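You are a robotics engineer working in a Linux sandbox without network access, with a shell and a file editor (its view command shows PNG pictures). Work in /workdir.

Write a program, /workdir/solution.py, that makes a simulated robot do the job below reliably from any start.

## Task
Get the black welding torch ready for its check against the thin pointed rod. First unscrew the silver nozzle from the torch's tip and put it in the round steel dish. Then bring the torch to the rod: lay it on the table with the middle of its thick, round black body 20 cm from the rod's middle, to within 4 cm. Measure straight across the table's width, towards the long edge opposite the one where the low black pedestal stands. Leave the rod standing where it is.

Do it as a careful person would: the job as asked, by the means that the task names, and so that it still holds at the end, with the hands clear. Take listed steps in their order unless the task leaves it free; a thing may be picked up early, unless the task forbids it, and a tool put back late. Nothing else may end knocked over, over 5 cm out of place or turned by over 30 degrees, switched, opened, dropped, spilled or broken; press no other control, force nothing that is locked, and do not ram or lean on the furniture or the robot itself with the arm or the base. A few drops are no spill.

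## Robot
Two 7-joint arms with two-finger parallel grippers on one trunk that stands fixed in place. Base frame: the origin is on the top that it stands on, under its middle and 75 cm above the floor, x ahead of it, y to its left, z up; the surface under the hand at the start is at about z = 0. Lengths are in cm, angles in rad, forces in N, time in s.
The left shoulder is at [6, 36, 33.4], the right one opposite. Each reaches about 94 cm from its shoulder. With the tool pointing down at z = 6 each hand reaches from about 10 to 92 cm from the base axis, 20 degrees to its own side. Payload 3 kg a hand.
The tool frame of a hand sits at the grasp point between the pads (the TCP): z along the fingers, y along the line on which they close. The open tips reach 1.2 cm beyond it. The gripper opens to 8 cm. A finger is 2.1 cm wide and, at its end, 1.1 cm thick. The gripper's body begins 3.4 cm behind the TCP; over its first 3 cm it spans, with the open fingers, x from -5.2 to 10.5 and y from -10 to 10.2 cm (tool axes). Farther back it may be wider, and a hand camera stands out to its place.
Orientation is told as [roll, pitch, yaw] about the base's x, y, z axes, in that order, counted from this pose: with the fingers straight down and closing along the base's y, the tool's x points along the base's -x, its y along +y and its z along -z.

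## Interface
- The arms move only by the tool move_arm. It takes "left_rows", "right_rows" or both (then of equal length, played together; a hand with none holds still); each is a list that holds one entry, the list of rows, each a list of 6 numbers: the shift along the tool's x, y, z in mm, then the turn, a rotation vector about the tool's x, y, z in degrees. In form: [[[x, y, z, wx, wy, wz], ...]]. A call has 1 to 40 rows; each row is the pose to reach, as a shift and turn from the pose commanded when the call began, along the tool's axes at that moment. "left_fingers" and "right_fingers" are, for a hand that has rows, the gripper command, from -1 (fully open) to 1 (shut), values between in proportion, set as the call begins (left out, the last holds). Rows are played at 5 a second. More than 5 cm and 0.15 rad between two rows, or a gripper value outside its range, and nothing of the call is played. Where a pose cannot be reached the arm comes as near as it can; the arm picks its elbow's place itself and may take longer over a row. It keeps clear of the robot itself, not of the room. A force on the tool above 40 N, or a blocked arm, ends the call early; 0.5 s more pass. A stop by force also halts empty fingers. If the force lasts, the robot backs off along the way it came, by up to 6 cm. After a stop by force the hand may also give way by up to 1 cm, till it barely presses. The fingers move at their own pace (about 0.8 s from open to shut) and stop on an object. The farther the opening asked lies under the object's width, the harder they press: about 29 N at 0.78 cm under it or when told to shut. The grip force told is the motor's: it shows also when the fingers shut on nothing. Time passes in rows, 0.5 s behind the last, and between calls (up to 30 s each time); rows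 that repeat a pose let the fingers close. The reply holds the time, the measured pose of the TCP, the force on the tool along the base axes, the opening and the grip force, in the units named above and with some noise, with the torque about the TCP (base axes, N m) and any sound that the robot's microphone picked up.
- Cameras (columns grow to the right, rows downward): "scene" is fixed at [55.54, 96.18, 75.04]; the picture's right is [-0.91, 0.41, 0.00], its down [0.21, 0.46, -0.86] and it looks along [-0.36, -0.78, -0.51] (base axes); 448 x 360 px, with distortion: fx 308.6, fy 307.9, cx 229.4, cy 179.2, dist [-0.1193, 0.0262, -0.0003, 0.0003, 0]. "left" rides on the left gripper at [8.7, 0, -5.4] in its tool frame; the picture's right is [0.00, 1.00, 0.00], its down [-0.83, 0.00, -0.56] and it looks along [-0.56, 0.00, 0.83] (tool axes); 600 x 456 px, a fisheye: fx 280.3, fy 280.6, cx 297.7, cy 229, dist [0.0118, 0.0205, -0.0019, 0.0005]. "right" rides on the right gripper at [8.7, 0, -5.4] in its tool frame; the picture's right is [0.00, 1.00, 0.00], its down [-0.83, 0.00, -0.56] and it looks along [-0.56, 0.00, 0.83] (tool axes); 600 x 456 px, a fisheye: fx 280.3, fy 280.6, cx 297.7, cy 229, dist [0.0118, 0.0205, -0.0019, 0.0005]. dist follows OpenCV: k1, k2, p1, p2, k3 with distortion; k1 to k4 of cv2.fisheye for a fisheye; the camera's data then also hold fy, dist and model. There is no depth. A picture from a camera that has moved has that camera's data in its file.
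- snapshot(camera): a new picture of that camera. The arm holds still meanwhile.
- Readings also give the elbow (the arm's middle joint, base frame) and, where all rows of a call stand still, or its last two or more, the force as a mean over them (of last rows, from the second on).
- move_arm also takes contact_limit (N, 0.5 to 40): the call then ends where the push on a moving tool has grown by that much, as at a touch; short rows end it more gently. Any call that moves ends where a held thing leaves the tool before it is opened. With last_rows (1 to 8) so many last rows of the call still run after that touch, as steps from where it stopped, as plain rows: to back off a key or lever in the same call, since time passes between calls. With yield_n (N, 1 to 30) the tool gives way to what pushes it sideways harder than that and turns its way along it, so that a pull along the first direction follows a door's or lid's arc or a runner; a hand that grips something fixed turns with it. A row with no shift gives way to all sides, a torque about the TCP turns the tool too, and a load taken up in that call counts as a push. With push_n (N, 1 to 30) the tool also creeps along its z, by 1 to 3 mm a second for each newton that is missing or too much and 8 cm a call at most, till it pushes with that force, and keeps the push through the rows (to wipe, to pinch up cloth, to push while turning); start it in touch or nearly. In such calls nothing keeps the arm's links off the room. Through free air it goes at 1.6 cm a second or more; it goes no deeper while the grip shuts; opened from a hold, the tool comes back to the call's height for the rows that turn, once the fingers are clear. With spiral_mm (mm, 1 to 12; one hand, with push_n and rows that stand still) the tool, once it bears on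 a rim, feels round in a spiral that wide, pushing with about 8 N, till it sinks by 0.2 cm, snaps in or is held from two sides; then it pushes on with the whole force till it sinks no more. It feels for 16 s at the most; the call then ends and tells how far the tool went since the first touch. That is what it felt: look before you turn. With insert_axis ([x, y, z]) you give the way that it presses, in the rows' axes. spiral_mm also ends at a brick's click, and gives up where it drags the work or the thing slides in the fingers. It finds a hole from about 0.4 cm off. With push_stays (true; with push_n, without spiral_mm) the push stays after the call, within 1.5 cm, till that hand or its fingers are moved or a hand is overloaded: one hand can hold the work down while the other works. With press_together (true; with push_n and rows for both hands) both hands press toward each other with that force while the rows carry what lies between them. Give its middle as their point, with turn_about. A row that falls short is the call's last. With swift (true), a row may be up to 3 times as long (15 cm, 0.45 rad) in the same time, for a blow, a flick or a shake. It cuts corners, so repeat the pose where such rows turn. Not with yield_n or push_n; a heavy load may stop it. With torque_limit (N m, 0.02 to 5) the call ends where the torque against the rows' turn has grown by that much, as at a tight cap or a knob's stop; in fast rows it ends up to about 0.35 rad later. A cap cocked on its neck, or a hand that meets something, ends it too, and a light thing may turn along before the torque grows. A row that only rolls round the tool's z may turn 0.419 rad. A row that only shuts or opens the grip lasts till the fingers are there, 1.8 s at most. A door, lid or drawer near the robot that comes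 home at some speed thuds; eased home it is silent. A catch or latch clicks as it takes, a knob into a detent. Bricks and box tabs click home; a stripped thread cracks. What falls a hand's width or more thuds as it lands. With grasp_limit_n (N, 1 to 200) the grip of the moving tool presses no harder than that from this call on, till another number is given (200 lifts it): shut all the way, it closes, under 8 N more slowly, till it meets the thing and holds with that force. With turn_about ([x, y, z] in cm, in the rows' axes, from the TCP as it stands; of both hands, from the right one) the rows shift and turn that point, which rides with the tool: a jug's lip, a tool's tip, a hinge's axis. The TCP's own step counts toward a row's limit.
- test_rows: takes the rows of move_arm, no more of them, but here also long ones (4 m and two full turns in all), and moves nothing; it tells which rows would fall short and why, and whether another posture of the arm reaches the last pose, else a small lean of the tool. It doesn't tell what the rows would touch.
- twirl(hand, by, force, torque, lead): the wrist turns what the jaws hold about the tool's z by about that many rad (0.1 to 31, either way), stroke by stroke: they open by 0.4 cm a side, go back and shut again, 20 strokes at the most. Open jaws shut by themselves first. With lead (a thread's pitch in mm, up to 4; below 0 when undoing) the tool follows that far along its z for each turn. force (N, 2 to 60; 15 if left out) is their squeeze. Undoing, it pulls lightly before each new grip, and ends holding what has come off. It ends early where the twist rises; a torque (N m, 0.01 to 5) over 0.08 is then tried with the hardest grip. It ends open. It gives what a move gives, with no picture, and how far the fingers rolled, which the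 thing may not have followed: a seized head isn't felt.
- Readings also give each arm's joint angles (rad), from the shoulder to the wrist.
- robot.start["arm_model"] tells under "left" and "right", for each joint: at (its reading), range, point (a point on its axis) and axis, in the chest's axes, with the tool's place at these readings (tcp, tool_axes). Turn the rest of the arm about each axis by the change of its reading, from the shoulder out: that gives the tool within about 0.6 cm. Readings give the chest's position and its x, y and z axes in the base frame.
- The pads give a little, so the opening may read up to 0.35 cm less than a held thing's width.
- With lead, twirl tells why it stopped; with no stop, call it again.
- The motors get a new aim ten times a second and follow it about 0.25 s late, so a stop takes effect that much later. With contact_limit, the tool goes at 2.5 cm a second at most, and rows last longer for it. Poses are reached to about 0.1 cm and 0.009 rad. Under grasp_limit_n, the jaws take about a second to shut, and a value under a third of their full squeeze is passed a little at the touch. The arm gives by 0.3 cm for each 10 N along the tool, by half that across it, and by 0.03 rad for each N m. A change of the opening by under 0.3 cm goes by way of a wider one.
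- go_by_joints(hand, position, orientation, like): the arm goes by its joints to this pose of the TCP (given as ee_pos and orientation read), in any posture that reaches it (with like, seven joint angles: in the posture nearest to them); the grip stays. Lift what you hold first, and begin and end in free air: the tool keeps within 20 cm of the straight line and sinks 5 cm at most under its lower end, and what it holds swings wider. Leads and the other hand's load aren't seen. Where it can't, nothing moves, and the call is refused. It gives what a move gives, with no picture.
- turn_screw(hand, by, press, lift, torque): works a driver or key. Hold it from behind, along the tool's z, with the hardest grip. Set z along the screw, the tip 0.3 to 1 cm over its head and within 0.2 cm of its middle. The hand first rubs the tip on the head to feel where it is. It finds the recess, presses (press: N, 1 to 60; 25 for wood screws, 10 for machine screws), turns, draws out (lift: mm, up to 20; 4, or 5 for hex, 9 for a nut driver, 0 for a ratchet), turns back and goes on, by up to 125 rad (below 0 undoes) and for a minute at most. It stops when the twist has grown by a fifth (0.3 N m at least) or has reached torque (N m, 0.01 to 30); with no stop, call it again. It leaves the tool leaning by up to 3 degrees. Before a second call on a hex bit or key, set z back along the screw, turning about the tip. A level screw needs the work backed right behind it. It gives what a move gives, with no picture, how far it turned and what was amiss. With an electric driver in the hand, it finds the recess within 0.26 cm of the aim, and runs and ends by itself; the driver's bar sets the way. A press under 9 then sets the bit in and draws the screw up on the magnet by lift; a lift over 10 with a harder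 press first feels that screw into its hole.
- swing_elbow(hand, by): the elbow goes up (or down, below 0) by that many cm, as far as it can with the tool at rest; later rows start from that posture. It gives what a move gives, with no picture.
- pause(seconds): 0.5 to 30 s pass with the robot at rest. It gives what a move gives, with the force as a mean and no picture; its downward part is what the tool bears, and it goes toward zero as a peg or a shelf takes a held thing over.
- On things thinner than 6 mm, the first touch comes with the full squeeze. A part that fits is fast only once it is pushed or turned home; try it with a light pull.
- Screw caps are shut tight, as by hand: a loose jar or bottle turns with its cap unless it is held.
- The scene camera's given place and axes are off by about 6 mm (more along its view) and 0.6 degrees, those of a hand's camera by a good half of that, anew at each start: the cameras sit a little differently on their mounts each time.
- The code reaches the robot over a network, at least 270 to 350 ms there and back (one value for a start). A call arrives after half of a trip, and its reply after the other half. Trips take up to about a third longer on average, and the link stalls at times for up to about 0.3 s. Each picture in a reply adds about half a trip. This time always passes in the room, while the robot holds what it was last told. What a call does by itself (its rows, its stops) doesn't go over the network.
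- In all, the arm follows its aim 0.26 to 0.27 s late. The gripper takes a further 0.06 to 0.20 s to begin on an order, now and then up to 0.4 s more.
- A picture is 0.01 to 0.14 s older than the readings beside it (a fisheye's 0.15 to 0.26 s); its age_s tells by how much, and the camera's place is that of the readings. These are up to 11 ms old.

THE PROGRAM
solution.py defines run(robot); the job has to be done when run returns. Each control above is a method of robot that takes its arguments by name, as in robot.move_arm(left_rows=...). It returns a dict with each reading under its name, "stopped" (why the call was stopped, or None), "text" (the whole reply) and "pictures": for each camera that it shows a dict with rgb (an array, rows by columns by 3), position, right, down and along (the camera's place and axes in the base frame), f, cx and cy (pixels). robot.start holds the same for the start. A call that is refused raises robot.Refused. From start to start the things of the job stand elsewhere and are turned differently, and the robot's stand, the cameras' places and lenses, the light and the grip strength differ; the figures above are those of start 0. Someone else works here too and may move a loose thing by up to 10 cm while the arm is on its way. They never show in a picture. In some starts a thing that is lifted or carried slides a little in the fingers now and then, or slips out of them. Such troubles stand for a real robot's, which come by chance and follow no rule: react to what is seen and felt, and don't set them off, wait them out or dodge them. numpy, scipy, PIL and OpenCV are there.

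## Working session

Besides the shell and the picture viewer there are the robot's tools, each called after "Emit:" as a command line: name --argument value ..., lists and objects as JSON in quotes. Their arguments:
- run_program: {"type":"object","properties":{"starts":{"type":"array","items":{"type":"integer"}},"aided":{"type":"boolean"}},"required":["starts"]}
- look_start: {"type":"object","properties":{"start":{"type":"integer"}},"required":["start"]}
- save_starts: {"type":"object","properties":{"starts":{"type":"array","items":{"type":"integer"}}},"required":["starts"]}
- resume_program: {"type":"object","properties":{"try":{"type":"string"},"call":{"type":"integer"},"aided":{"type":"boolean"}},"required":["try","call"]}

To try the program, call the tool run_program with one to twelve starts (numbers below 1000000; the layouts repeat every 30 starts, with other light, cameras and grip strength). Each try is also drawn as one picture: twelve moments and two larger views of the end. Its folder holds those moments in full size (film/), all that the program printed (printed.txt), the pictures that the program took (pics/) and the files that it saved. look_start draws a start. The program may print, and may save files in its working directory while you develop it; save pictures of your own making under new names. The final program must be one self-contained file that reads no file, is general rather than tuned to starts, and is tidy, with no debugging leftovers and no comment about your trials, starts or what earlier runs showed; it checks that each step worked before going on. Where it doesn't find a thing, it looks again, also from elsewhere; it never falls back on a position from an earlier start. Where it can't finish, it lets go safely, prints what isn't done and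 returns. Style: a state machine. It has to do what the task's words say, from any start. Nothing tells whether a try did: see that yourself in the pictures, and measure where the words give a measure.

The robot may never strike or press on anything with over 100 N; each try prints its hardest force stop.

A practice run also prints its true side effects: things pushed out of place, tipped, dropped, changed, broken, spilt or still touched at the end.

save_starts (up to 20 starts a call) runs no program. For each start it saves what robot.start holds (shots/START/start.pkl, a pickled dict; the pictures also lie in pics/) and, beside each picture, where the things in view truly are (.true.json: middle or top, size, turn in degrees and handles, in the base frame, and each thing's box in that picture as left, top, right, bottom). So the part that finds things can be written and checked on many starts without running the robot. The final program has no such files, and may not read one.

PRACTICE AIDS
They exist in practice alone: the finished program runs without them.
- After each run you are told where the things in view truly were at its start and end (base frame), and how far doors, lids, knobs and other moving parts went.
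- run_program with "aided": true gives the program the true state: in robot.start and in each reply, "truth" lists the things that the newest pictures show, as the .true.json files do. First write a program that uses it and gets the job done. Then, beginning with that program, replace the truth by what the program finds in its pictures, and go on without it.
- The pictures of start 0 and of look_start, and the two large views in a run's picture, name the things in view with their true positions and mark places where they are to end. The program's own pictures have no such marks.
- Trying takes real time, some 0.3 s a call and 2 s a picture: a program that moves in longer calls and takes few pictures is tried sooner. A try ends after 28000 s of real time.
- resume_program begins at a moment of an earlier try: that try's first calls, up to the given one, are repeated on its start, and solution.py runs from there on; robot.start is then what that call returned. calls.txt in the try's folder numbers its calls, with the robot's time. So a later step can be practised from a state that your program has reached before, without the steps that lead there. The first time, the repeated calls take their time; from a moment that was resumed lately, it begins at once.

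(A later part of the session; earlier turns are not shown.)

```bash
cd /workdir && cat src/e_job.py
```

```text
# ---------------------------------------------------------------- the job

WORK_SPOT, WORK_HEADING, HOLD_DOWN = np.array([48.0, -19.0, 0.0]), 1.5, 5.0
STROKE, STROKE_LEAD, MOST_STROKES = np.radians(60), 0.035, 18
# The heights by which the left hand comes down with or to the loose nozzle, and the tilts and headings it may have.
DESCENT, TILTS, COMPASS = (19, 12, 8, 4, 2, 0), (0, 0.3, 0.55), level(np.arange(8) * np.pi / 4)
# A torch that lies no farther than this from its goal is not laid again.
GOOD_ENOUGH = 3.3
MOST_STEPS, MOST_TROUBLES, MOST_LAYINGS, MOST_SHIFTS = 120, 12, 4, 6
# By these lengths and angles, the least first, the torch may be shifted if it lies so that its nut is out of reach.
SHIFTS = sorted(((slide, swing) for slide in (0, -10, 10, -20, 20) for swing in (0, 0.5, -0.5, 1, -1, 1.6, -1.6)),
                key=lambda shift: abs(shift[0]) / 10 + abs(shift[1]))[1:]
# Where the left camera goes and looks for a survey; the right one mirrors it. One pair of lookouts for each try.
LOOKOUTS = [(((30, 20, 46), (48, 14, 0)), ((52, 26, 52), (54, 22, 0))),
            (((36, 16, 50), (16, 8, 0)), ((56, 24, 46), (38, 12, 0))),
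            (((34, 34, 44), (40, 30, 0)), ((58, 18, 54), (44, 16, 0)))]
PARKING = (40, 44, 48), (34, 14, 0)
# What is known of the nozzle: it is let go unseen, dropped unseen, or seen lying astray, before it is in the dish or lost.
ON_TORCH, IN_HAND, LET_GO, DROPPED, ASTRAY, IN_DISH, LOST = range(7)


class Job:
    """The job as a state machine: each state is a method that returns the next one, or raises Trouble."""

    def __init__(self, robot):
        self.arms, self.failures = Arms(robot), (Trouble, robot.Refused)
        self.table = self.rod = self.dish = self.torch = self.nozzle = self.stroke_start = None
        self.nozzle_is, self.guesses = ON_TORCH, iter([ON_TORCH])
        self.strokes, self.times_laid, self.times_shifted, self.has_fallen = 0, 0, 0, False
        self.blocked, self.failed_holds = [], []

    def run(self):
        state, troubles = self.survey, 0
        for _ in range(MOST_STEPS):
            try:
                state = state()
            except self.failures as trouble:
                print(f"Trouble: {trouble}")
                state, troubles = self.recover, troubles + 1
            if state is None or troubles == MOST_TROUBLES:
                break
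        if state is not None:
            self.give_up()
        if self.nozzle_is != IN_DISH:
            print("Not done: the nozzle is not seen in the dish.")
        if self.miss() > GOAL_TOLERANCE:
            print("Not done: the torch does not lie at its place by the rod.")

    # ------------------------------------------------------------ what is known

    def things(self):
        """Capsules round the rod and the dish, as far as they are known."""
        rod = [] if self.rod is None else [(self.rod, self.rod + Z * ROD_HEIGHT, 0.8)]
        rim = [] if self.dish is None else self.dish + COMPASS * (DISH_RADIUS - 3) + Z
        return rod + [(point, point, 4.0) for point in rim]

    def round_nozzle(self, radius):
        """A capsule round the nozzle, if it lies astray."""
        return [(self.nozzle[0], self.nozzle[0], radius)] if self.nozzle_is == ASTRAY else []

    def torch_shape(self):
        return [] if self.torch is None else as_capsules(put(torch_at(self.torch), TORCH_SHAPE))

    def goal(self):
        return self.rod + GOAL_DISTANCE * self.table.across

    def miss(self):
        """How far the middle of the torch's body lies from its goal; endless unless it was laid free on the table."""
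        if self.rod is None or self.torch is None or self.has_fallen or is_standing(self.torch) or self.arms.grips("right"):
            return np.inf
        if gaps(put(torch_at(self.torch), TORCH_SHAPE), TRUNK).min() < -TOUCHING:
            return np.inf
        return np.linalg.norm(self.torch[:2] - self.goal()[:2])

    def free_spot(self, near, radius, capsules):
        """The place on the table, as near to the given one as can be, with this much room round it."""
        spots = clear_spots(self.table.points(1.0), radius, self.things() + TRUNK + capsules)
        spots = spots[self.table.inside(spots) > radius]
        return spots[np.linalg.norm(spots - near, axis=1).argmin()]

    def frees_nut(self, start, end, things):
        """Whether the lying torch has room to be led from start to end, and its nut is then well within reach."""
        spheres = put(torch_at(np.linspace(start, end, 30)), TORCH_SHAPE)
        room = np.minimum(gaps(spheres, things + TRUNK), self.table.inside(spheres[..., :3]) - 3)
        paths, padded = clear_of_left_arm(ways_to_nut(end)[1]), [(a, b, radius + 1.5) for a, b, radius in things]
        return (room > np.minimum(room[0] - 0.3, 1)).all() and bool(self.arms.postures("right", paths, padded))

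    # ------------------------------------------------------------ looking

    def face(self, hand, lookout):
        """Take the hand's camera to a lookout or above it, turned as the arm can best; with no way there it stays."""
        eye, target = np.multiply(lookout, [1, 1 if hand == "left" else -1, 1])
        choices = [(angle, rise) for angle in np.linspace(-2.4, 2.4, 7) for rise in (0, 8)]
        paths = [[self.arms.aim(hand, eye + Z * rise, target, level(angle))] for angle, rise in choices]
        if min(np.linalg.norm(pose[0] - self.arms.pose(hand)[0]) for pose, in paths) > 1:
            with suppress(NoWay):
                self.arms.reach(hand, paths, self.things() + self.torch_shape(),
                                costs=[0.2 * abs(angle) + rise / 20 for angle, rise in choices])

    def overview(self, hands, lookouts):
        views = []
        for lookout in lookouts:
            for hand in hands:
                self.face(hand, lookout)
                views.append(self.arms.look(hand))
        return views + [self.arms.look("scene")]

    def seek_nozzle(self, views):
        """Look for the loose nozzle in the dish and on the table; tells whether it is seen."""
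        taken = TRUNK + self.torch_shape() + [(self.dish, self.dish, DISH_RADIUS - 1)]
        spots = clear_spots(self.table.points(0.7) + Z, 1, taken)
        on_table = find_nozzle(views, spots[self.table.inside(spots) > 0.5])
        in_dish = find_nozzle_in_dish(views, self.dish)
        if in_dish and self.nozzle_is == LET_GO:
            self.nozzle_is = IN_DISH
        elif on_table or in_dish:
            self.nozzle, self.nozzle_is = on_table or in_dish, ASTRAY
        return bool(on_table or in_dish)

    def sight_torch(self, expected):
        """Look at the torch with the right camera, and take the best fit round the expected stance."""
        views, shifts = [self.arms.look("right", masked=["right"])], [0] if is_standing(expected) else [-2.4, 0, 2.4]
        stance, score = max((fit_torch(views, expected + stance_of(*level(expected[3]) * shift), (0.6, 0.3, 0.15))
                             for shift in shifts), key=lambda fit: fit[1])
        DBG('sight', stance, score, 'moved', stance[:4] - expected[:4])
        if score < 0.37:
            raise Trouble("the torch is not where it should be")
        if is_standing(stance):
            stance[3] = expected[3]  # its bend is out of this camera's sight
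        self.torch = stance
        return views

    def sight_dish(self, view, reach):
        """The dish's middle, so near to where it was seen."""
        dish = find_dish([view], grid(self.dish, reach, 0.3), 0.3)
        DBG('dish', dish, self.dish)
        if dish is None:
            raise Trouble("the dish is not where it was seen")
        return dish

    # ------------------------------------------------------------ handling

    def carry(self, goal, cost):
        """Carry the torch to a stance near the goal, and lower it until the table bears it; cost rates offsets."""
        arms, things = self.arms, self.things() + self.round_nozzle(3)
        way = CarryPlanner(arms, self.table, things, self.torch, lambda ends: cost(ends - goal), self.blocked).plan(goal)
        arms.move("right", hand_path(way[:2]), length=0.6)
        DBG('lifted', arms.read("right", "force"), arms.read("right", "moment") @ arms.pose("right")[1], arms.read("right", "gripper_width"))
        try:
            arms.move("right", hand_path(way[1:5]))
            DBG('carried', arms.read("right", "force"), arms.read("right", "moment") @ arms.pose("right")[1], arms.read("right", "gripper_width"))
            if not arms.probe("right", [holding(way[-2])], length=0.4, contact_limit=7):
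                arms.probe("right", [shifted(holding(way[-1]), Z * -2.5)], length=0.15, contact_limit=7)
            DBG('touched', arms.pose("right")[0] - holding(way[-1])[0], arms.read("right", "force"), arms.read("right", "gripper_width"))
            arms.bear_down("right", -1)
            if not arms.grips("right"):
                raise Trouble("the torch has slipped out of the hand")
        except Trouble:
            self.turn_back(way)
            raise
        self.torch, self.has_fallen = way[-1], False

    def turn_back(self, way):
        """After a broken-off carry, take the torch back over its start, or note where it fell."""
        stances = sample(way[1:], int(leg_lengths(way).sum() / 1.8), 1)
        misses = np.array(self.arms.rows("right", [holding(stance) for stance in stances]))
        reached = np.linalg.norm(misses * np.repeat([1, 18], 3), axis=1).argmin()
        if self.arms.grips("right"):
            self.blocked.append(stances[reached])
            self.arms.move("right", [holding(stance) for stance in (*stances[:reached][::-1], way[1])], contact_limit=15)
        else:
            self.torch, self.has_fallen = at_rest(stances[reached]), True

    def lead(self, path, end):
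        """Take the lying torch by its neck, lead it over the table along this path to its end, and let it go."""
        arms, (_, above, at_neck, *way, set_down, away) = self.arms, path
        DBG('shift', at_neck[0], at_neck[1][:, 0], self.torch, end)
        arms.move("right", [above])
        arms.probe("right", [at_neck], length=0.5, opening=6, contact_limit=5)
        arms.grip("right", 0)
        DBG('at neck', arms.pose("right")[0] - at_neck[0], arms.read("right", "force"), arms.read("right", "gripper_width"))
        if not arms.holds("right", NECK_WIDTH):
            raise Trouble("the right hand missed the torch's neck")
        self.times_shifted += 1
        arms.move("right", way, length=0.5, contact_limit=20)
        DBG('led', arms.read("right", "force"), arms.read("right", "gripper_width"))
        arms.probe("right", [set_down], length=0.3, contact_limit=5)
        arms.grip("right", 6)
        self.torch = end
        arms.move("right", [away], length=1, contact_limit=8)
        arms.back_off("right", self.things() + self.torch_shape())

    def feel_nozzle(self, angle, cocking=0.0):
        """Shut the left hand on the nozzle at this angle about it; pads that are cocked stay a little farther apart."""
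        arms = self.arms
        middle, rotation = crosswise(self.nozzle, angle)
        arms.grip("left", 4.2)
        arms.bear_down("right", HOLD_DOWN)
        arms.move("left", [(middle, rotation @ turn(Z * cocking))], angle=0.14)
        arms.grip("left", 0)
        if not arms.holds("left", NOZZLE_WIDTH + abs(cocking)):
            if self.strokes and arms.read("left", "gripper_width") < NOZZLE_WIDTH:
                self.nozzle_is = DROPPED
            raise Trouble("the left hand does not feel the nozzle")
        if not cocking:
            self.centre_on_nozzle()

    def centre_on_nozzle(self):
        """The nozzle lies to the side to which it pulls the shut hand."""
        sideways = self.arms.pose("left")[1][:, 1]
        pull = self.arms.read("left", "force") @ sideways
        DBG('  pull %.1f' % pull, self.arms.read("left", "moment") @ self.arms.pose("left")[1], self.arms.read("left", "gripper_width"))
        self.nozzle = self.nozzle[0] + sideways * np.clip(pull / 30, -0.4, 0.4), self.nozzle[1]

    def stroke(self, parts, rows, cocking=0.0):
        """Take the nozzle and turn it open by one stroke, in parts of so many rows; tells the greatest torque felt."""
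        arms, torques = self.arms, []
        self.feel_nozzle(self.stroke_start, cocking)
        step = self.nozzle[1] @ arms.pose("left")[1] * STROKE / parts / rows
        for _ in range(parts):
            stopped = arms.play("left", [[0, 0, 0, *step * (k + 1)] for k in range(rows)], swift=bool(cocking))
            torques.append(-arms.read("left", "moment") @ self.nozzle[1])
            if stopped:
                break
        DBG('  stroke', self.strokes, cocking, np.array(torques), arms.read("right", "force")[2], arms.read("left", "grip_force"))
        self.strokes += 1
        if not cocking:
            self.centre_on_nozzle()
            if self.strokes > 7 and self.follows_pull():
                self.nozzle_is = IN_HAND
        return max(torques)

    def follows_pull(self):
        """Whether the nozzle in the left hand follows a pull along its axis with next to no force."""
        for _ in range(5):
            self.arms.play("left", [[0.3, 0, 0, 0, 0, 0]] * 3)
            DBG('  drawn', self.arms.read("left", "force") @ self.nozzle[1])
            if self.arms.read("left", "force") @ self.nozzle[1] < -2.5:
                return False
        return self.arms.holds("left", NOZZLE_WIDTH)

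    def mind_nozzle(self):
        if not self.arms.holds("left", NOZZLE_WIDTH):
            raise Trouble("the nozzle is not in the hand")

    def let_go(self, hand):
        """Lower a load that hangs in the hand onto the table, open the hand and draw it away."""
        arms = self.arms
        if arms.grips(hand) and hand == "right" and arms.read(hand, "force")[2] < -6:
            position, rotation = arms.pose(hand)
            arms.probe(hand, [(position * FLAT + 2 * Z, rotation)], length=0.4, contact_limit=7)
            arms.bear_down(hand, -1)
        if arms.read(hand, "grip_force") > 5:
            arms.grip(hand, min(8, arms.read(hand, "gripper_width") + 2.4))
        arms.back_off(hand, self.things() + self.torch_shape())

    # ------------------------------------------------------------ states

    def survey(self):
        """Find the table and the things of the job, from one pair of lookouts after the other."""
        held, astray = self.arms.grips("right"), self.nozzle_is in (LET_GO, DROPPED, ASTRAY)
        rod, dish, torch = None, None, self.torch if held else None
        for lookouts in LOOKOUTS:
            views = self.overview(["left"] if held else HANDS, lookouts)
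            self.table = self.table or find_table(views)
            if self.table is None:
                continue
            rod = find_rod(views, self.table.points(0.4)) if rod is None else rod
            dish = find_dish(views, self.table.points(0.7), 0.7) if dish is None else dish
            torch = find_torch(views, self.table.points(0.7)) if torch is None else torch
            found, known = (rod, dish, torch), (self.rod, self.dish, self.torch)
            self.rod, self.dish, self.torch = (old if new is None else new for new, old in zip(found, known))
            if all(thing is not None for thing in found) and (not astray or self.seek_nozzle(views)):
                return self.go_on
        if self.rod is None or self.dish is None or torch is None:
            raise Trouble("the things of the job are not all to be seen")
        if astray and not self.seek_nozzle(views):
            self.nozzle_is = next(self.guesses, LOST) if self.nozzle_is == DROPPED else LOST
        return self.go_on

    def go_on(self):
        """Choose the step that is due."""
        held = self.arms.grips("right")
        if self.nozzle_is == IN_HAND:
            return self.place_nozzle
        torch_is_clear = gaps(put(torch_at(self.torch), TORCH_SHAPE), self.round_nozzle(11)).min() > 0
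        if self.nozzle_is == ASTRAY and (held or torch_is_clear):
            return self.fetch_nozzle
        if self.nozzle_is in (ON_TORCH, ASTRAY):
            return self.stand_torch if held else self.take_torch
        if self.miss() < (GOAL_TOLERANCE if self.times_laid > 1 else GOOD_ENOUGH) or self.times_laid == MOST_LAYINGS:
            return None
        return self.lay_torch if held else self.take_torch

    def take_torch(self):
        """Take the torch by its nut with the right hand, in a hold that has not failed lately if there is one."""
        arms, (holds, paths) = self.arms, ways_to_nut(self.torch)
        costs = [abs(hold[6]) - 0.2 * np.cos(hold[3] - WORK_HEADING) + 0.4 * self.failed_holds.count(k) + poorer_view
                 for k, hold in enumerate(holds) for poorer_view in (0, 0.3)]
        self.face("left", PARKING)
        arms.grip("right", 8)
        try:
            chosen = arms.reach("right", paths, self.things(), self.torch_shape(), costs) // 2
        except NoWay:
            if is_standing(self.torch) or self.times_shifted == MOST_SHIFTS:
                raise
            return self.shift_torch
        self.failed_holds.append(chosen)
        self.sight_torch(holds[chosen])
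        arms.move("right", [holding(self.torch, 9)])
        self.sight_torch(self.torch)
        arms.probe("right", [holding(self.torch, 6), holding(self.torch)], length=0.5, opening=6.5, contact_limit=8)
        DBG('at nut', arms.pose("right")[0] - holding(self.torch)[0], arms.read("right", "force"))
        if np.linalg.norm(arms.pose("right")[0] - holding(self.torch)[0]) > 1:
            raise Trouble("the right hand does not get round the torch's nut")
        arms.grip("right", 0)
        DBG('shut', arms.read("right", "force") @ arms.pose("right")[1], arms.read("right", "gripper_width"), arms.read("right", "grip_force"))
        if not arms.holds("right", NUT_WIDTH):
            raise Trouble("the right hand missed the torch's nut")
        self.failed_holds.clear()
        return self.go_on

    def shift_torch(self):
        """Shift the lying torch by its neck, as little as will do, to where the hand can get at the nut."""
        start, things, shape = at_rest(self.torch), self.things() + self.round_nozzle(3), self.torch_shape()
        grips = [grip for grip in NECK_GRIPS if gaps(put(by_neck(grip, start, start)[2], HAND_SHAPE), shape[:2]).min() > 1]
        for slide, swing in SHIFTS:
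            end = start + stance_of(*level(start[3] + swing / 2) * slide, heading=swing)
            if self.frees_nut(start, end, things):
                paths = clear_of_left_arm([by_neck(grip, start, end) for grip in grips])
                with suppress(NoWay):
                    self.lead(paths[self.arms.reach("right", paths, things, shape)], end)
                    return self.survey
        raise NoWay("the right hand gets at neither the torch's nut nor its neck")

    def stand_torch(self):
        """Stand the torch on its flange between the arms, and hold it down; if it has shifted in the hand, take it anew."""
        arms, leeway = self.arms, 1.0 if is_standing(self.torch) else 0.45
        goal = standing(*self.free_spot(WORK_SPOT, 9, self.round_nozzle(13))[:2], WORK_HEADING, self.torch[5])
        self.carry(goal, lambda off: 0.3 * np.linalg.norm(off[:, :2], axis=1) + 20 * (1 - np.cos(off[:, 3])))
        if abs((arms.pose("right")[0] - holding(self.torch)[0])[2]) > leeway or not arms.holds("right", NUT_WIDTH, 0.15):
            self.let_go("right")
            return self.take_torch
        arms.bear_down("right", HOLD_DOWN)
        return self.meet_nozzle if self.nozzle_is == ON_TORCH else self.survey

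    def meet_nozzle(self):
        """Look at the nozzle from two sides with the left camera, and bring the left hand round it."""
        arms, torch = self.arms, torch_at(self.torch)
        nozzle = torch[0] + torch[1] @ NOZZLE_MIDDLE, torch[1] @ NOZZLE_AXIS
        starts = np.radians([-105, 45, -90, 30, -120, 60, -75, 15])
        stations = (0, 20, 0), (0, 10, 0), (1, 10, 0), (1, 0, 0), (0, 0, 0), (0.5, 0, 8), (0.2, 12, 6)
        paths = [[crosswise(nozzle, start + STROKE * turned, back, out) for turned, back, out in stations]
                 for start in starts]
        arms.grip("left", 8)
        index = arms.reach("left", paths, self.things(), self.torch_shape())
        self.stroke_start, views = starts[index], []
        for pose in paths[index][1:3]:
            arms.move("left", [pose])
            views.append(arms.look("left", masked=["left"]))
        torch, score = fit_nozzle(views, torch)
        self.nozzle = torch[0] + torch[1] @ (NOZZLE_MIDDLE + 0.2 * NOZZLE_AXIS), torch[1] @ NOZZLE_AXIS
        DBG('nozzle', self.nozzle[0], self.nozzle[1], 'prior', nozzle[0], nozzle[1], score)
        if score < 0.4:
            raise Trouble("the torch's tip is not seen where it should be")
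        arms.move("left", [crosswise(self.nozzle, self.stroke_start + STROKE, 4)])
        arms.move("left", [crosswise(self.nozzle, self.stroke_start + STROKE)], length=0.5, contact_limit=6)
        self.feel_nozzle(self.stroke_start + STROKE)
        return self.loosen

    def loosen(self):
        """Crack the nozzle's thread by slow strokes and by quick ones with the pads set askew, until it turns lightly."""
        for cocking in (-0.15, 0.15, -0.2, -0.1, 0.2, -0.15):
            if self.stroke(5, 3) < 0.09 or self.nozzle_is == IN_HAND:
                return self.unscrew
            self.stroke(1, 3, cocking)
        raise Trouble("the nozzle does not come loose")

    def unscrew(self):
        """Turn the nozzle stroke by stroke until it follows a light pull, and draw it off."""
        for _ in range(MOST_STROKES):
            if self.nozzle_is == IN_HAND:
                off = crosswise(self.nozzle, self.stroke_start + STROKE / 2, out=8)
                away = crosswise(self.nozzle, self.stroke_start + STROKE / 5, back=12, out=6)
                self.arms.move("left", [off], length=0.5, contact_limit=8)
                self.arms.move("left", [away])
                return self.place_nozzle
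            self.stroke(1, 8)
            self.nozzle = self.nozzle[0] + STROKE_LEAD * self.nozzle[1], self.nozzle[1]
        raise Trouble("the nozzle does not come off")

    def place_nozzle(self):
        """Lay the nozzle on the free part of the dish's floor."""
        arms = self.arms
        self.mind_nozzle()
        arms.reach("left", [[from_above(self.dish, axis, 24)] for axis in COMPASS], self.things() + self.torch_shape())
        self.mind_nozzle()
        view = arms.look("left")
        self.dish = self.sight_dish(view, 14)
        choices = [(middle + Z * (3.5 + 0.9 * tilt), axis * side, tilt, copper)
                   for middle, axis, copper in free_places(view, self.dish) for side in (1, -1) for tilt in TILTS]
        paths = [[from_above(point, axis, height, tilt) for height in DESCENT] for point, axis, tilt, _ in choices]
        path = paths[arms.reach("left", paths, self.things()[:1] + self.torch_shape(),
                                costs=[0.3 * tilt + 5 * copper for _, _, tilt, copper in choices])]
        arms.move("left", path[1:3])
        if np.linalg.norm(self.sight_dish(arms.look("left"), 10) - self.dish) > 1.2:
            raise Trouble("the dish has been moved")
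        arms.probe("left", path[3:], length=0.4, contact_limit=4)
        DBG('in dish', arms.pose("left")[0] - path[-1][0], arms.read("left", "force"))
        self.mind_nozzle()
        if np.linalg.norm(arms.pose("left")[0] - path[-1][0]) > 1.5:
            raise Trouble("the nozzle does not get down into the dish")
        arms.grip("left", NOZZLE_WIDTH + 0.7)
        self.nozzle_is = LET_GO
        arms.move("left", path[4:2:-1], length=1)
        views = []
        for part in (path[2:0:-1], path[:1]):
            arms.move("left", part, opening=8)
            views.append(arms.look("left", masked=["left"]))
        if find_nozzle_in_dish(views, self.dish):
            self.nozzle_is = IN_DISH
        return self.survey

    def fetch_nozzle(self):
        """Pick up the stray nozzle from above with the left hand."""
        arms, (middle, axis) = self.arms, self.nozzle
        self.nozzle_is, in_dish = LET_GO, middle[2] > DISH_FLOOR
        obstacles = self.things()[:1 if in_dish else None] + self.torch_shape()
        choices = [(side, tilt) for side in (1, -1) for tilt in TILTS]

        def path(side, tilt):
            return [from_above(middle + Z * (0.5 + 0.6 * tilt), axis * side, height, tilt) for height in DESCENT]

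        if not arms.grips("right"):
            self.face("right", PARKING)
        arms.grip("left", 8)
        side, tilt = choices[arms.reach("left", [path(*choice) for choice in choices], obstacles,
                                        costs=[0.6 * tilt for _, tilt in choices])]
        views = [arms.look("left", masked=["left"])]
        arms.move("left", path(side, tilt)[1:3])
        views.append(arms.look("left", masked=["left"]))
        nearby = grid(middle, 3, 0.4).reshape(-1, 3) + Z
        found = find_nozzle_in_dish(views, self.dish) if in_dish else find_nozzle(views, nearby)
        if found is None:
            raise Trouble("the nozzle is not where it was seen")
        middle, axis = found[0], found[1] * np.sign(found[1] @ axis)
        arms.move("left", path(side, tilt)[2:4], opening=NOZZLE_WIDTH + (1.2 if in_dish else 2.2))
        arms.probe("left", path(side, tilt)[4:], length=0.4, contact_limit=4)
        DBG('at nozzle', arms.pose("left")[0] - path(side, tilt)[-1][0], arms.read("left", "force"))
        arms.grip("left", 0)
        self.mind_nozzle()
        self.nozzle_is = IN_HAND
        arms.move("left", path(side, tilt)[4::-1], length=1.5)
        return self.place_nozzle

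    def lay_torch(self):
        """Lay the torch down at its distance from the rod."""
        arms, goal = self.arms, lying(*self.goal()[:2], 0, self.torch[5])
        self.face("left", PARKING)
        self.carry(goal, lambda off: np.polyval([0.03, 0.3, 0], (off[:, :2] ** 2).sum(1)))
        arms.grip("right", 7)
        self.torch, self.times_laid = at_rest(self.torch), self.times_laid + 1
        arms.move("right", [shifted(arms.pose("right"), Z * 6)], length=1, contact_limit=8)
        arms.back_off("right", self.things() + self.torch_shape())
        return self.check

    def check(self):
        """Measure where the torch lies and where the rod stands now."""
        views = self.sight_torch(self.torch)
        rod = find_rod(views + [self.arms.look("left"), self.arms.look("scene")], self.table.points(0.4))
        DBG('check', self.torch, rod, self.miss())
        return self.go_on if rod is not None and np.linalg.norm(rod - self.rod) < 1 else self.survey

    def recover(self):
        """Free both hands, keeping only the loose nozzle, to look at everything anew."""
        self.arms.wait(1.5)
        if self.nozzle_is == IN_HAND and self.arms.grips("left"):
            self.arms.back_off("left", self.things() + self.torch_shape())
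        else:
            self.nozzle_is = DROPPED if self.nozzle_is == IN_HAND else self.nozzle_is
            self.let_go("left")
        self.face("left", PARKING)
        self.let_go("right")
        return self.survey

    def give_up(self):
        """Set down what the hands hold, and draw them away."""
        arms = self.arms
        with suppress(*self.failures):
            if self.nozzle_is == IN_HAND and arms.grips("left"):
                spot = self.free_spot(arms.pose("left")[0], 11, self.torch_shape()) + Z * 1.5
                paths = [[from_above(spot, axis, height) for height in (16, 8, 0)] for axis in COMPASS]
                path = paths[arms.reach("left", paths, self.things() + self.torch_shape())]
                arms.probe("left", path, length=0.5, contact_limit=4)
        for hand in HANDS:
            with suppress(*self.failures):
                self.let_go(hand)


def run(robot):
    Job(robot).run()
```

```bash
cd /workdir && cat src/a_base.py src/b_body.py
```

```text
"""Unscrew the welding torch's nozzle, put it in the dish and lay the torch down by the rod.

The right hand takes the torch by the nut at the root of its neck and stands it on its flange. The left hand
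unscrews the nozzle and lays it in the dish. The right hand then lays the torch down at its distance from the rod.
After any trouble both hands are freed, everything is looked at anew, and the job goes on from what is seen.

Lengths are in cm, angles in rad, forces in N, all in the base frame unless said otherwise.
A pose is a pair (position, rotation matrix).
"""
import re
from contextlib import suppress

import cv2
import numpy as np
from scipy.spatial.transform import Rotation

X, Y, Z = np.eye(3)
FLAT = np.array([1.0, 1.0, 0.0])
HANDS = ("left", "right")
OTHER = {"left": "right", "right": "left"}
TOOL_DOWN = np.diag([-1.0, 1.0, -1.0])

# The things of the job. The torch's frame sits in the nut at the root of its neck,
# with z along the neck (away from the body) and x towards the side that the neck bends to.
TABLE_HALF_WIDTH, TABLE_HALF_LENGTH = 38.0, 58.0
ROD_HEIGHT, GOAL_DISTANCE, GOAL_TOLERANCE = 13.7, 20.0, 4.0
DISH_RADIUS, DISH_RIM, DISH_FLOOR_RADIUS, DISH_FLOOR = 7.4, 4.2, 6.3, 1.4
NUT_WIDTH, NECK_WIDTH, NOZZLE_WIDTH, NOZZLE_LENGTH = 3.63, 1.8, 1.9, 5.2
BODY_MIDDLE, BODY_RADIUS = np.array([0.0, 0.0, -6.4]), 4.9
FLANGE_DEPTH = 13.05
BEND = np.array([0.0, 0.0, 12.5])
NOZZLE_AXIS = np.array([np.sin(0.71), 0.0, np.cos(0.71)])
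NOZZLE_MIDDLE = BEND + 7.6 * NOZZLE_AXIS
LYING_TILT, LYING_ROLL, ROLLED_OVER = 1.76, 1.42, (1.95, 2.5)


class Trouble(Exception):
    """A step did not work."""


class NoWay(Trouble):
    """No free way was found, and nothing has moved."""


# ---------------------------------------------------------------- geometry

def unit(v):
    v = np.asarray(v, float)
    return v / np.linalg.norm(v, axis=-1, keepdims=True)


def turn(vector):
    return Rotation.from_rotvec(vector).as_matrix()


def turn_between(a, b):
    """The rotation vector, in a's axes, that takes the axes a to the axes b."""
    return Rotation.from_matrix(a.T @ b).as_rotvec()


def axes(z, x):
    """The axes with this z, and x as near to the given one as can be."""
    z = unit(z)
    x = unit(x - z * np.dot(x, z))
    return np.column_stack([x, np.cross(z, x), z])


def level(angle):
    return np.stack([np.cos(angle), np.sin(angle), np.zeros_like(angle)], -1)


def compose(a, b):
    return a[0] + a[1] @ b[0], a[1] @ b[1]


def inverse(pose):
    return -pose[1].T @ pose[0], pose[1].T


def shifted(pose, shift):
    return pose[0] + shift, pose[1]


def steps(poses, length, angle):
    """The poses along a path, after its first, no farther apart than length and angle."""
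    out = []
    for (p, a), (q, b) in zip(poses, poses[1:]):
        w = turn_between(a, b)
        n = max(1, int(np.ceil(max(np.linalg.norm(q - p) / length, np.linalg.norm(w) / angle))))
        out += [(p + (q - p) * k / n, a @ turn(w * k / n)) for k in range(1, n + 1)]
    return out


def torch_at(stance):
    """The torch's pose from a stance.

    A stance holds the body's x, y and z, the neck's heading and its tilt from upright, the roll of the bend
    as the torch is taken up, and the lean by which hand and torch are then rolled on together.
    """
    angles = np.stack([stance[..., 3], stance[..., 4], stance[..., 5] + stance[..., 6] + np.pi], -1)
    rotation = Rotation.from_euler("ZYZ", angles.reshape(-1, 3)).as_matrix().reshape(*stance.shape[:-1], 3, 3)
    return stance[..., :3] - rotation @ BODY_MIDDLE, rotation


def stance_of(x=0.0, y=0.0, z=0.0, heading=0.0, tilt=0.0, roll=0.0, lean=0.0):
    return np.stack(np.broadcast_arrays(x, y, z, heading, tilt, roll, lean), -1).astype(float)


def resting_tilt(roll):
    """The neck's tilt when the torch lies on its body and on its bend or, rolled over farther, on its tip."""
    return LYING_TILT + 0.23 * np.minimum(np.cos(roll) - np.cos(LYING_ROLL), 0.08)


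def lying(x, y, heading, roll):
    """The stance of the torch as it lies on the table."""
    return stance_of(x, y, BODY_RADIUS, heading, resting_tilt(roll), roll)


def standing(x, y, heading, roll):
    """The stance of the torch as it stands on its flange."""
    return stance_of(x, y, FLANGE_DEPTH + BODY_MIDDLE[2], heading, 0.0, roll)


def leaned(stance, lean):
    """The same pose of the torch, for a hand that takes it rolled by lean about its neck."""
    return stance + stance_of(roll=-lean, lean=lean)


def is_standing(stance):
    return stance[4] < LYING_TILT / 2


def at_rest(stance):
    """The stance in which the torch comes to rest from this one."""
    x, y, _, heading, _, roll, lean = stance
    return (standing if is_standing(stance) else lying)(x, y, heading, roll + lean)


def climb(score, start, step):
    """The parameters near start with the best score; score rates a whole array of parameter rows."""
    best, rng = np.array(start, float), np.random.default_rng(0)
    for scale in (1, 1, 0.6, 0.4, 0.25, 0.15):
        trials = best + np.vstack([np.zeros(len(best)), rng.normal(size=(250, len(best)))]) * np.multiply(step, scale)
        scores = score(trials)
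        best = trials[np.argsort(scores)[-4:]].mean(0)
    return best, scores.max()


# ---------------------------------------------------------------- the robot's shape

# Spheres (x, y, z, radius) round the hand with its camera and wrist, in the tool frame, and round the torch.
HAND_SHAPE = np.array([[-0.6, y, -7.8, 4.8] for y in (-5.8, -2.9, 0, 2.9, 5.8)] + [
    [8, 0, -6, 3.2], [0, 3.2, -1.3, 2.5], [0, -3.2, -1.3, 2.5], [0, 0, -13, 5.5], [0, 0, -21, 6], [0, 0, -28, 6]])
TORCH_SHAPE = np.array([[0, 0, -10.6, 5.2], [*BODY_MIDDLE, BODY_RADIUS]] + [[0, 0, z, 1.2] for z in (3, 5.4, 7.8, 10.2)]
                       + [[*(BEND + d * NOZZLE_AXIS), 1.2] for d in (0, 2.4, 4.8, 7.2, 9.4)])
# Capsules (end, end, radius) round the trunk: the leaning mast with its foot and plate, and the arms' columns and feet.
# They leave a little room, so a thing touches the trunk only if it reaches this deep into them.
TOUCHING = 0.4
LEFT_FOOT = np.array([6.0, 36.0, 0.0])
TRUNK = [((0, 0, 0), (0, 0, 3.5), 5.8), ((-1, 0, 10), (-25, 0, 120), 1.8), ((-9.5, 0, 10), (-9.5, 0, 11), 2.9)] + [
    part for side in (1, -1) for part in (((6, 1.5 * side, 9.3), (-9, 1.5 * side, 9.3), 1.8),
                                          ((6, 36 * side, 0), (6, 36 * side, 33), 7.2),
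                                          ((3, 36 * side, 2), (-3, 36 * side, 2), 7.5),
                                          ((6.5, 28.3 * side, 0), (-6, 31 * side, 0), 2.7),
                                          ((6, 36 * side, 0), (6, 36 * side, 12), 10.3))]
# The robot keeps its hand and wrist about this far from the axes of the other arm.
SHY_SHAPE = np.array([[0, -6.8, -6.8, 15], [0, 6.8, -6.8, 15], [0, 0, -21, 23]])
TIGHTEST_ELBOW = 2.88


def put(pose, shape):
    """A shape's spheres at one pose or at many."""
    centres = pose[0][..., None, :] + shape[:, :3] @ np.swapaxes(pose[1], -1, -2)
    return np.concatenate([centres, np.broadcast_to(shape[:, 3:], centres[..., :1].shape)], -1)


def gaps(spheres, capsules):
    """For each sphere, the room between it and the nearest capsule."""
    room = np.full(spheres.shape[:-1], np.inf)
    for a, b, radius in capsules:
        offset, along = spheres[..., :3] - a, np.subtract(b, a)
        offset -= np.clip(offset @ along / (along @ along + 1e-9), 0, 1)[..., None] * along
        room = np.minimum(room, np.sqrt(np.einsum("...i,...i", offset, offset)) - radius)
    return room - spheres[..., 3]


def as_capsules(spheres):
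    return [(s[:3], s[:3], s[3]) for s in spheres]


class Chain:
    """An arm's kinematics, for many postures at once."""

    def __init__(self, model, chest):
        self.home, self.limits = np.array(model["at"]), np.array(model["range"])
        self.limits[3, 1] = min(self.limits[3, 1], TIGHTEST_ELBOW)
        self.points, self.hinges = np.array(model["point"]) + chest, unit(model["axis"])
        self.tool = np.array(model["tcp"]) + chest, Rotation.from_matrix(np.array(model["tool_axes"]).T).as_matrix()

    def forward(self, q):
        rotation, shift, points, hinges = np.tile(np.eye(3), (len(q), 1, 1)), np.zeros((len(q), 3)), [], []
        for j, (point, hinge) in enumerate(zip(self.points, self.hinges)):
            points.append(rotation @ point + shift)
            hinges.append(rotation @ hinge)
            joint = turn(np.outer(q[:, j] - self.home[j], hinge))
            shift = shift + np.einsum("nij,nj->ni", rotation, point - joint @ point)
            rotation = rotation @ joint
        return rotation @ self.tool[0] + shift, rotation @ self.tool[1], np.stack(points, 1), np.stack(hinges, 1)

    def solve(self, pose, q, rounds=30):
        """Postures near q that reach the pose, and how far each is from a joint's limit (below 0: it falls short)."""
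        low, high = self.limits.T
        for k in range(rounds):
            position, rotation, points, hinges = self.forward(q)
            error = np.hstack([(pose[0] - position) / 30,
                               Rotation.from_matrix(pose[1] @ rotation.transpose(0, 2, 1)).as_rotvec()])
            jacobian_t = np.concatenate([np.cross(hinges, (position[:, None] - points) / 30), hinges], 2)
            jacobian = jacobian_t.transpose(0, 2, 1)
            relief = -0.3 * ((2 * q - low - high) / (high - low)) ** 5 * (k < rounds - 2)
            wanted = error[..., None] - jacobian @ relief[..., None]
            move = (jacobian_t @ np.linalg.solve(jacobian @ jacobian_t + 0.002 * np.eye(6), wanted))[..., 0] + relief
            q = np.clip(q + move * np.minimum(1, 0.4 / (abs(move).max(1, keepdims=True) + 1e-9)), low, high)
        miss = np.linalg.norm(error, axis=1)
        return q, np.where(miss < 0.01, np.minimum(q - low, high - q).min(1), -miss)

    def shape(self, q):
        """Spheres round the arm and its hand, for each posture."""
        position, rotation, points, _ = self.forward(q)
        links = [points[:, a] + (points[:, a + 1] - points[:, a]) * t for a in (1, 3) for t in np.linspace(0, 1, 6)]
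        links = np.dstack([np.stack(links, 1), np.full((len(q), len(links)), 6.8)])
        return np.hstack([links, put((position, rotation), HAND_SHAPE)])

    def room(self, q, capsules):
        """The room between the capsules and the forearm with its hand, for each posture."""
        return gaps(self.shape(q)[:, 6:], capsules).min(1)
```

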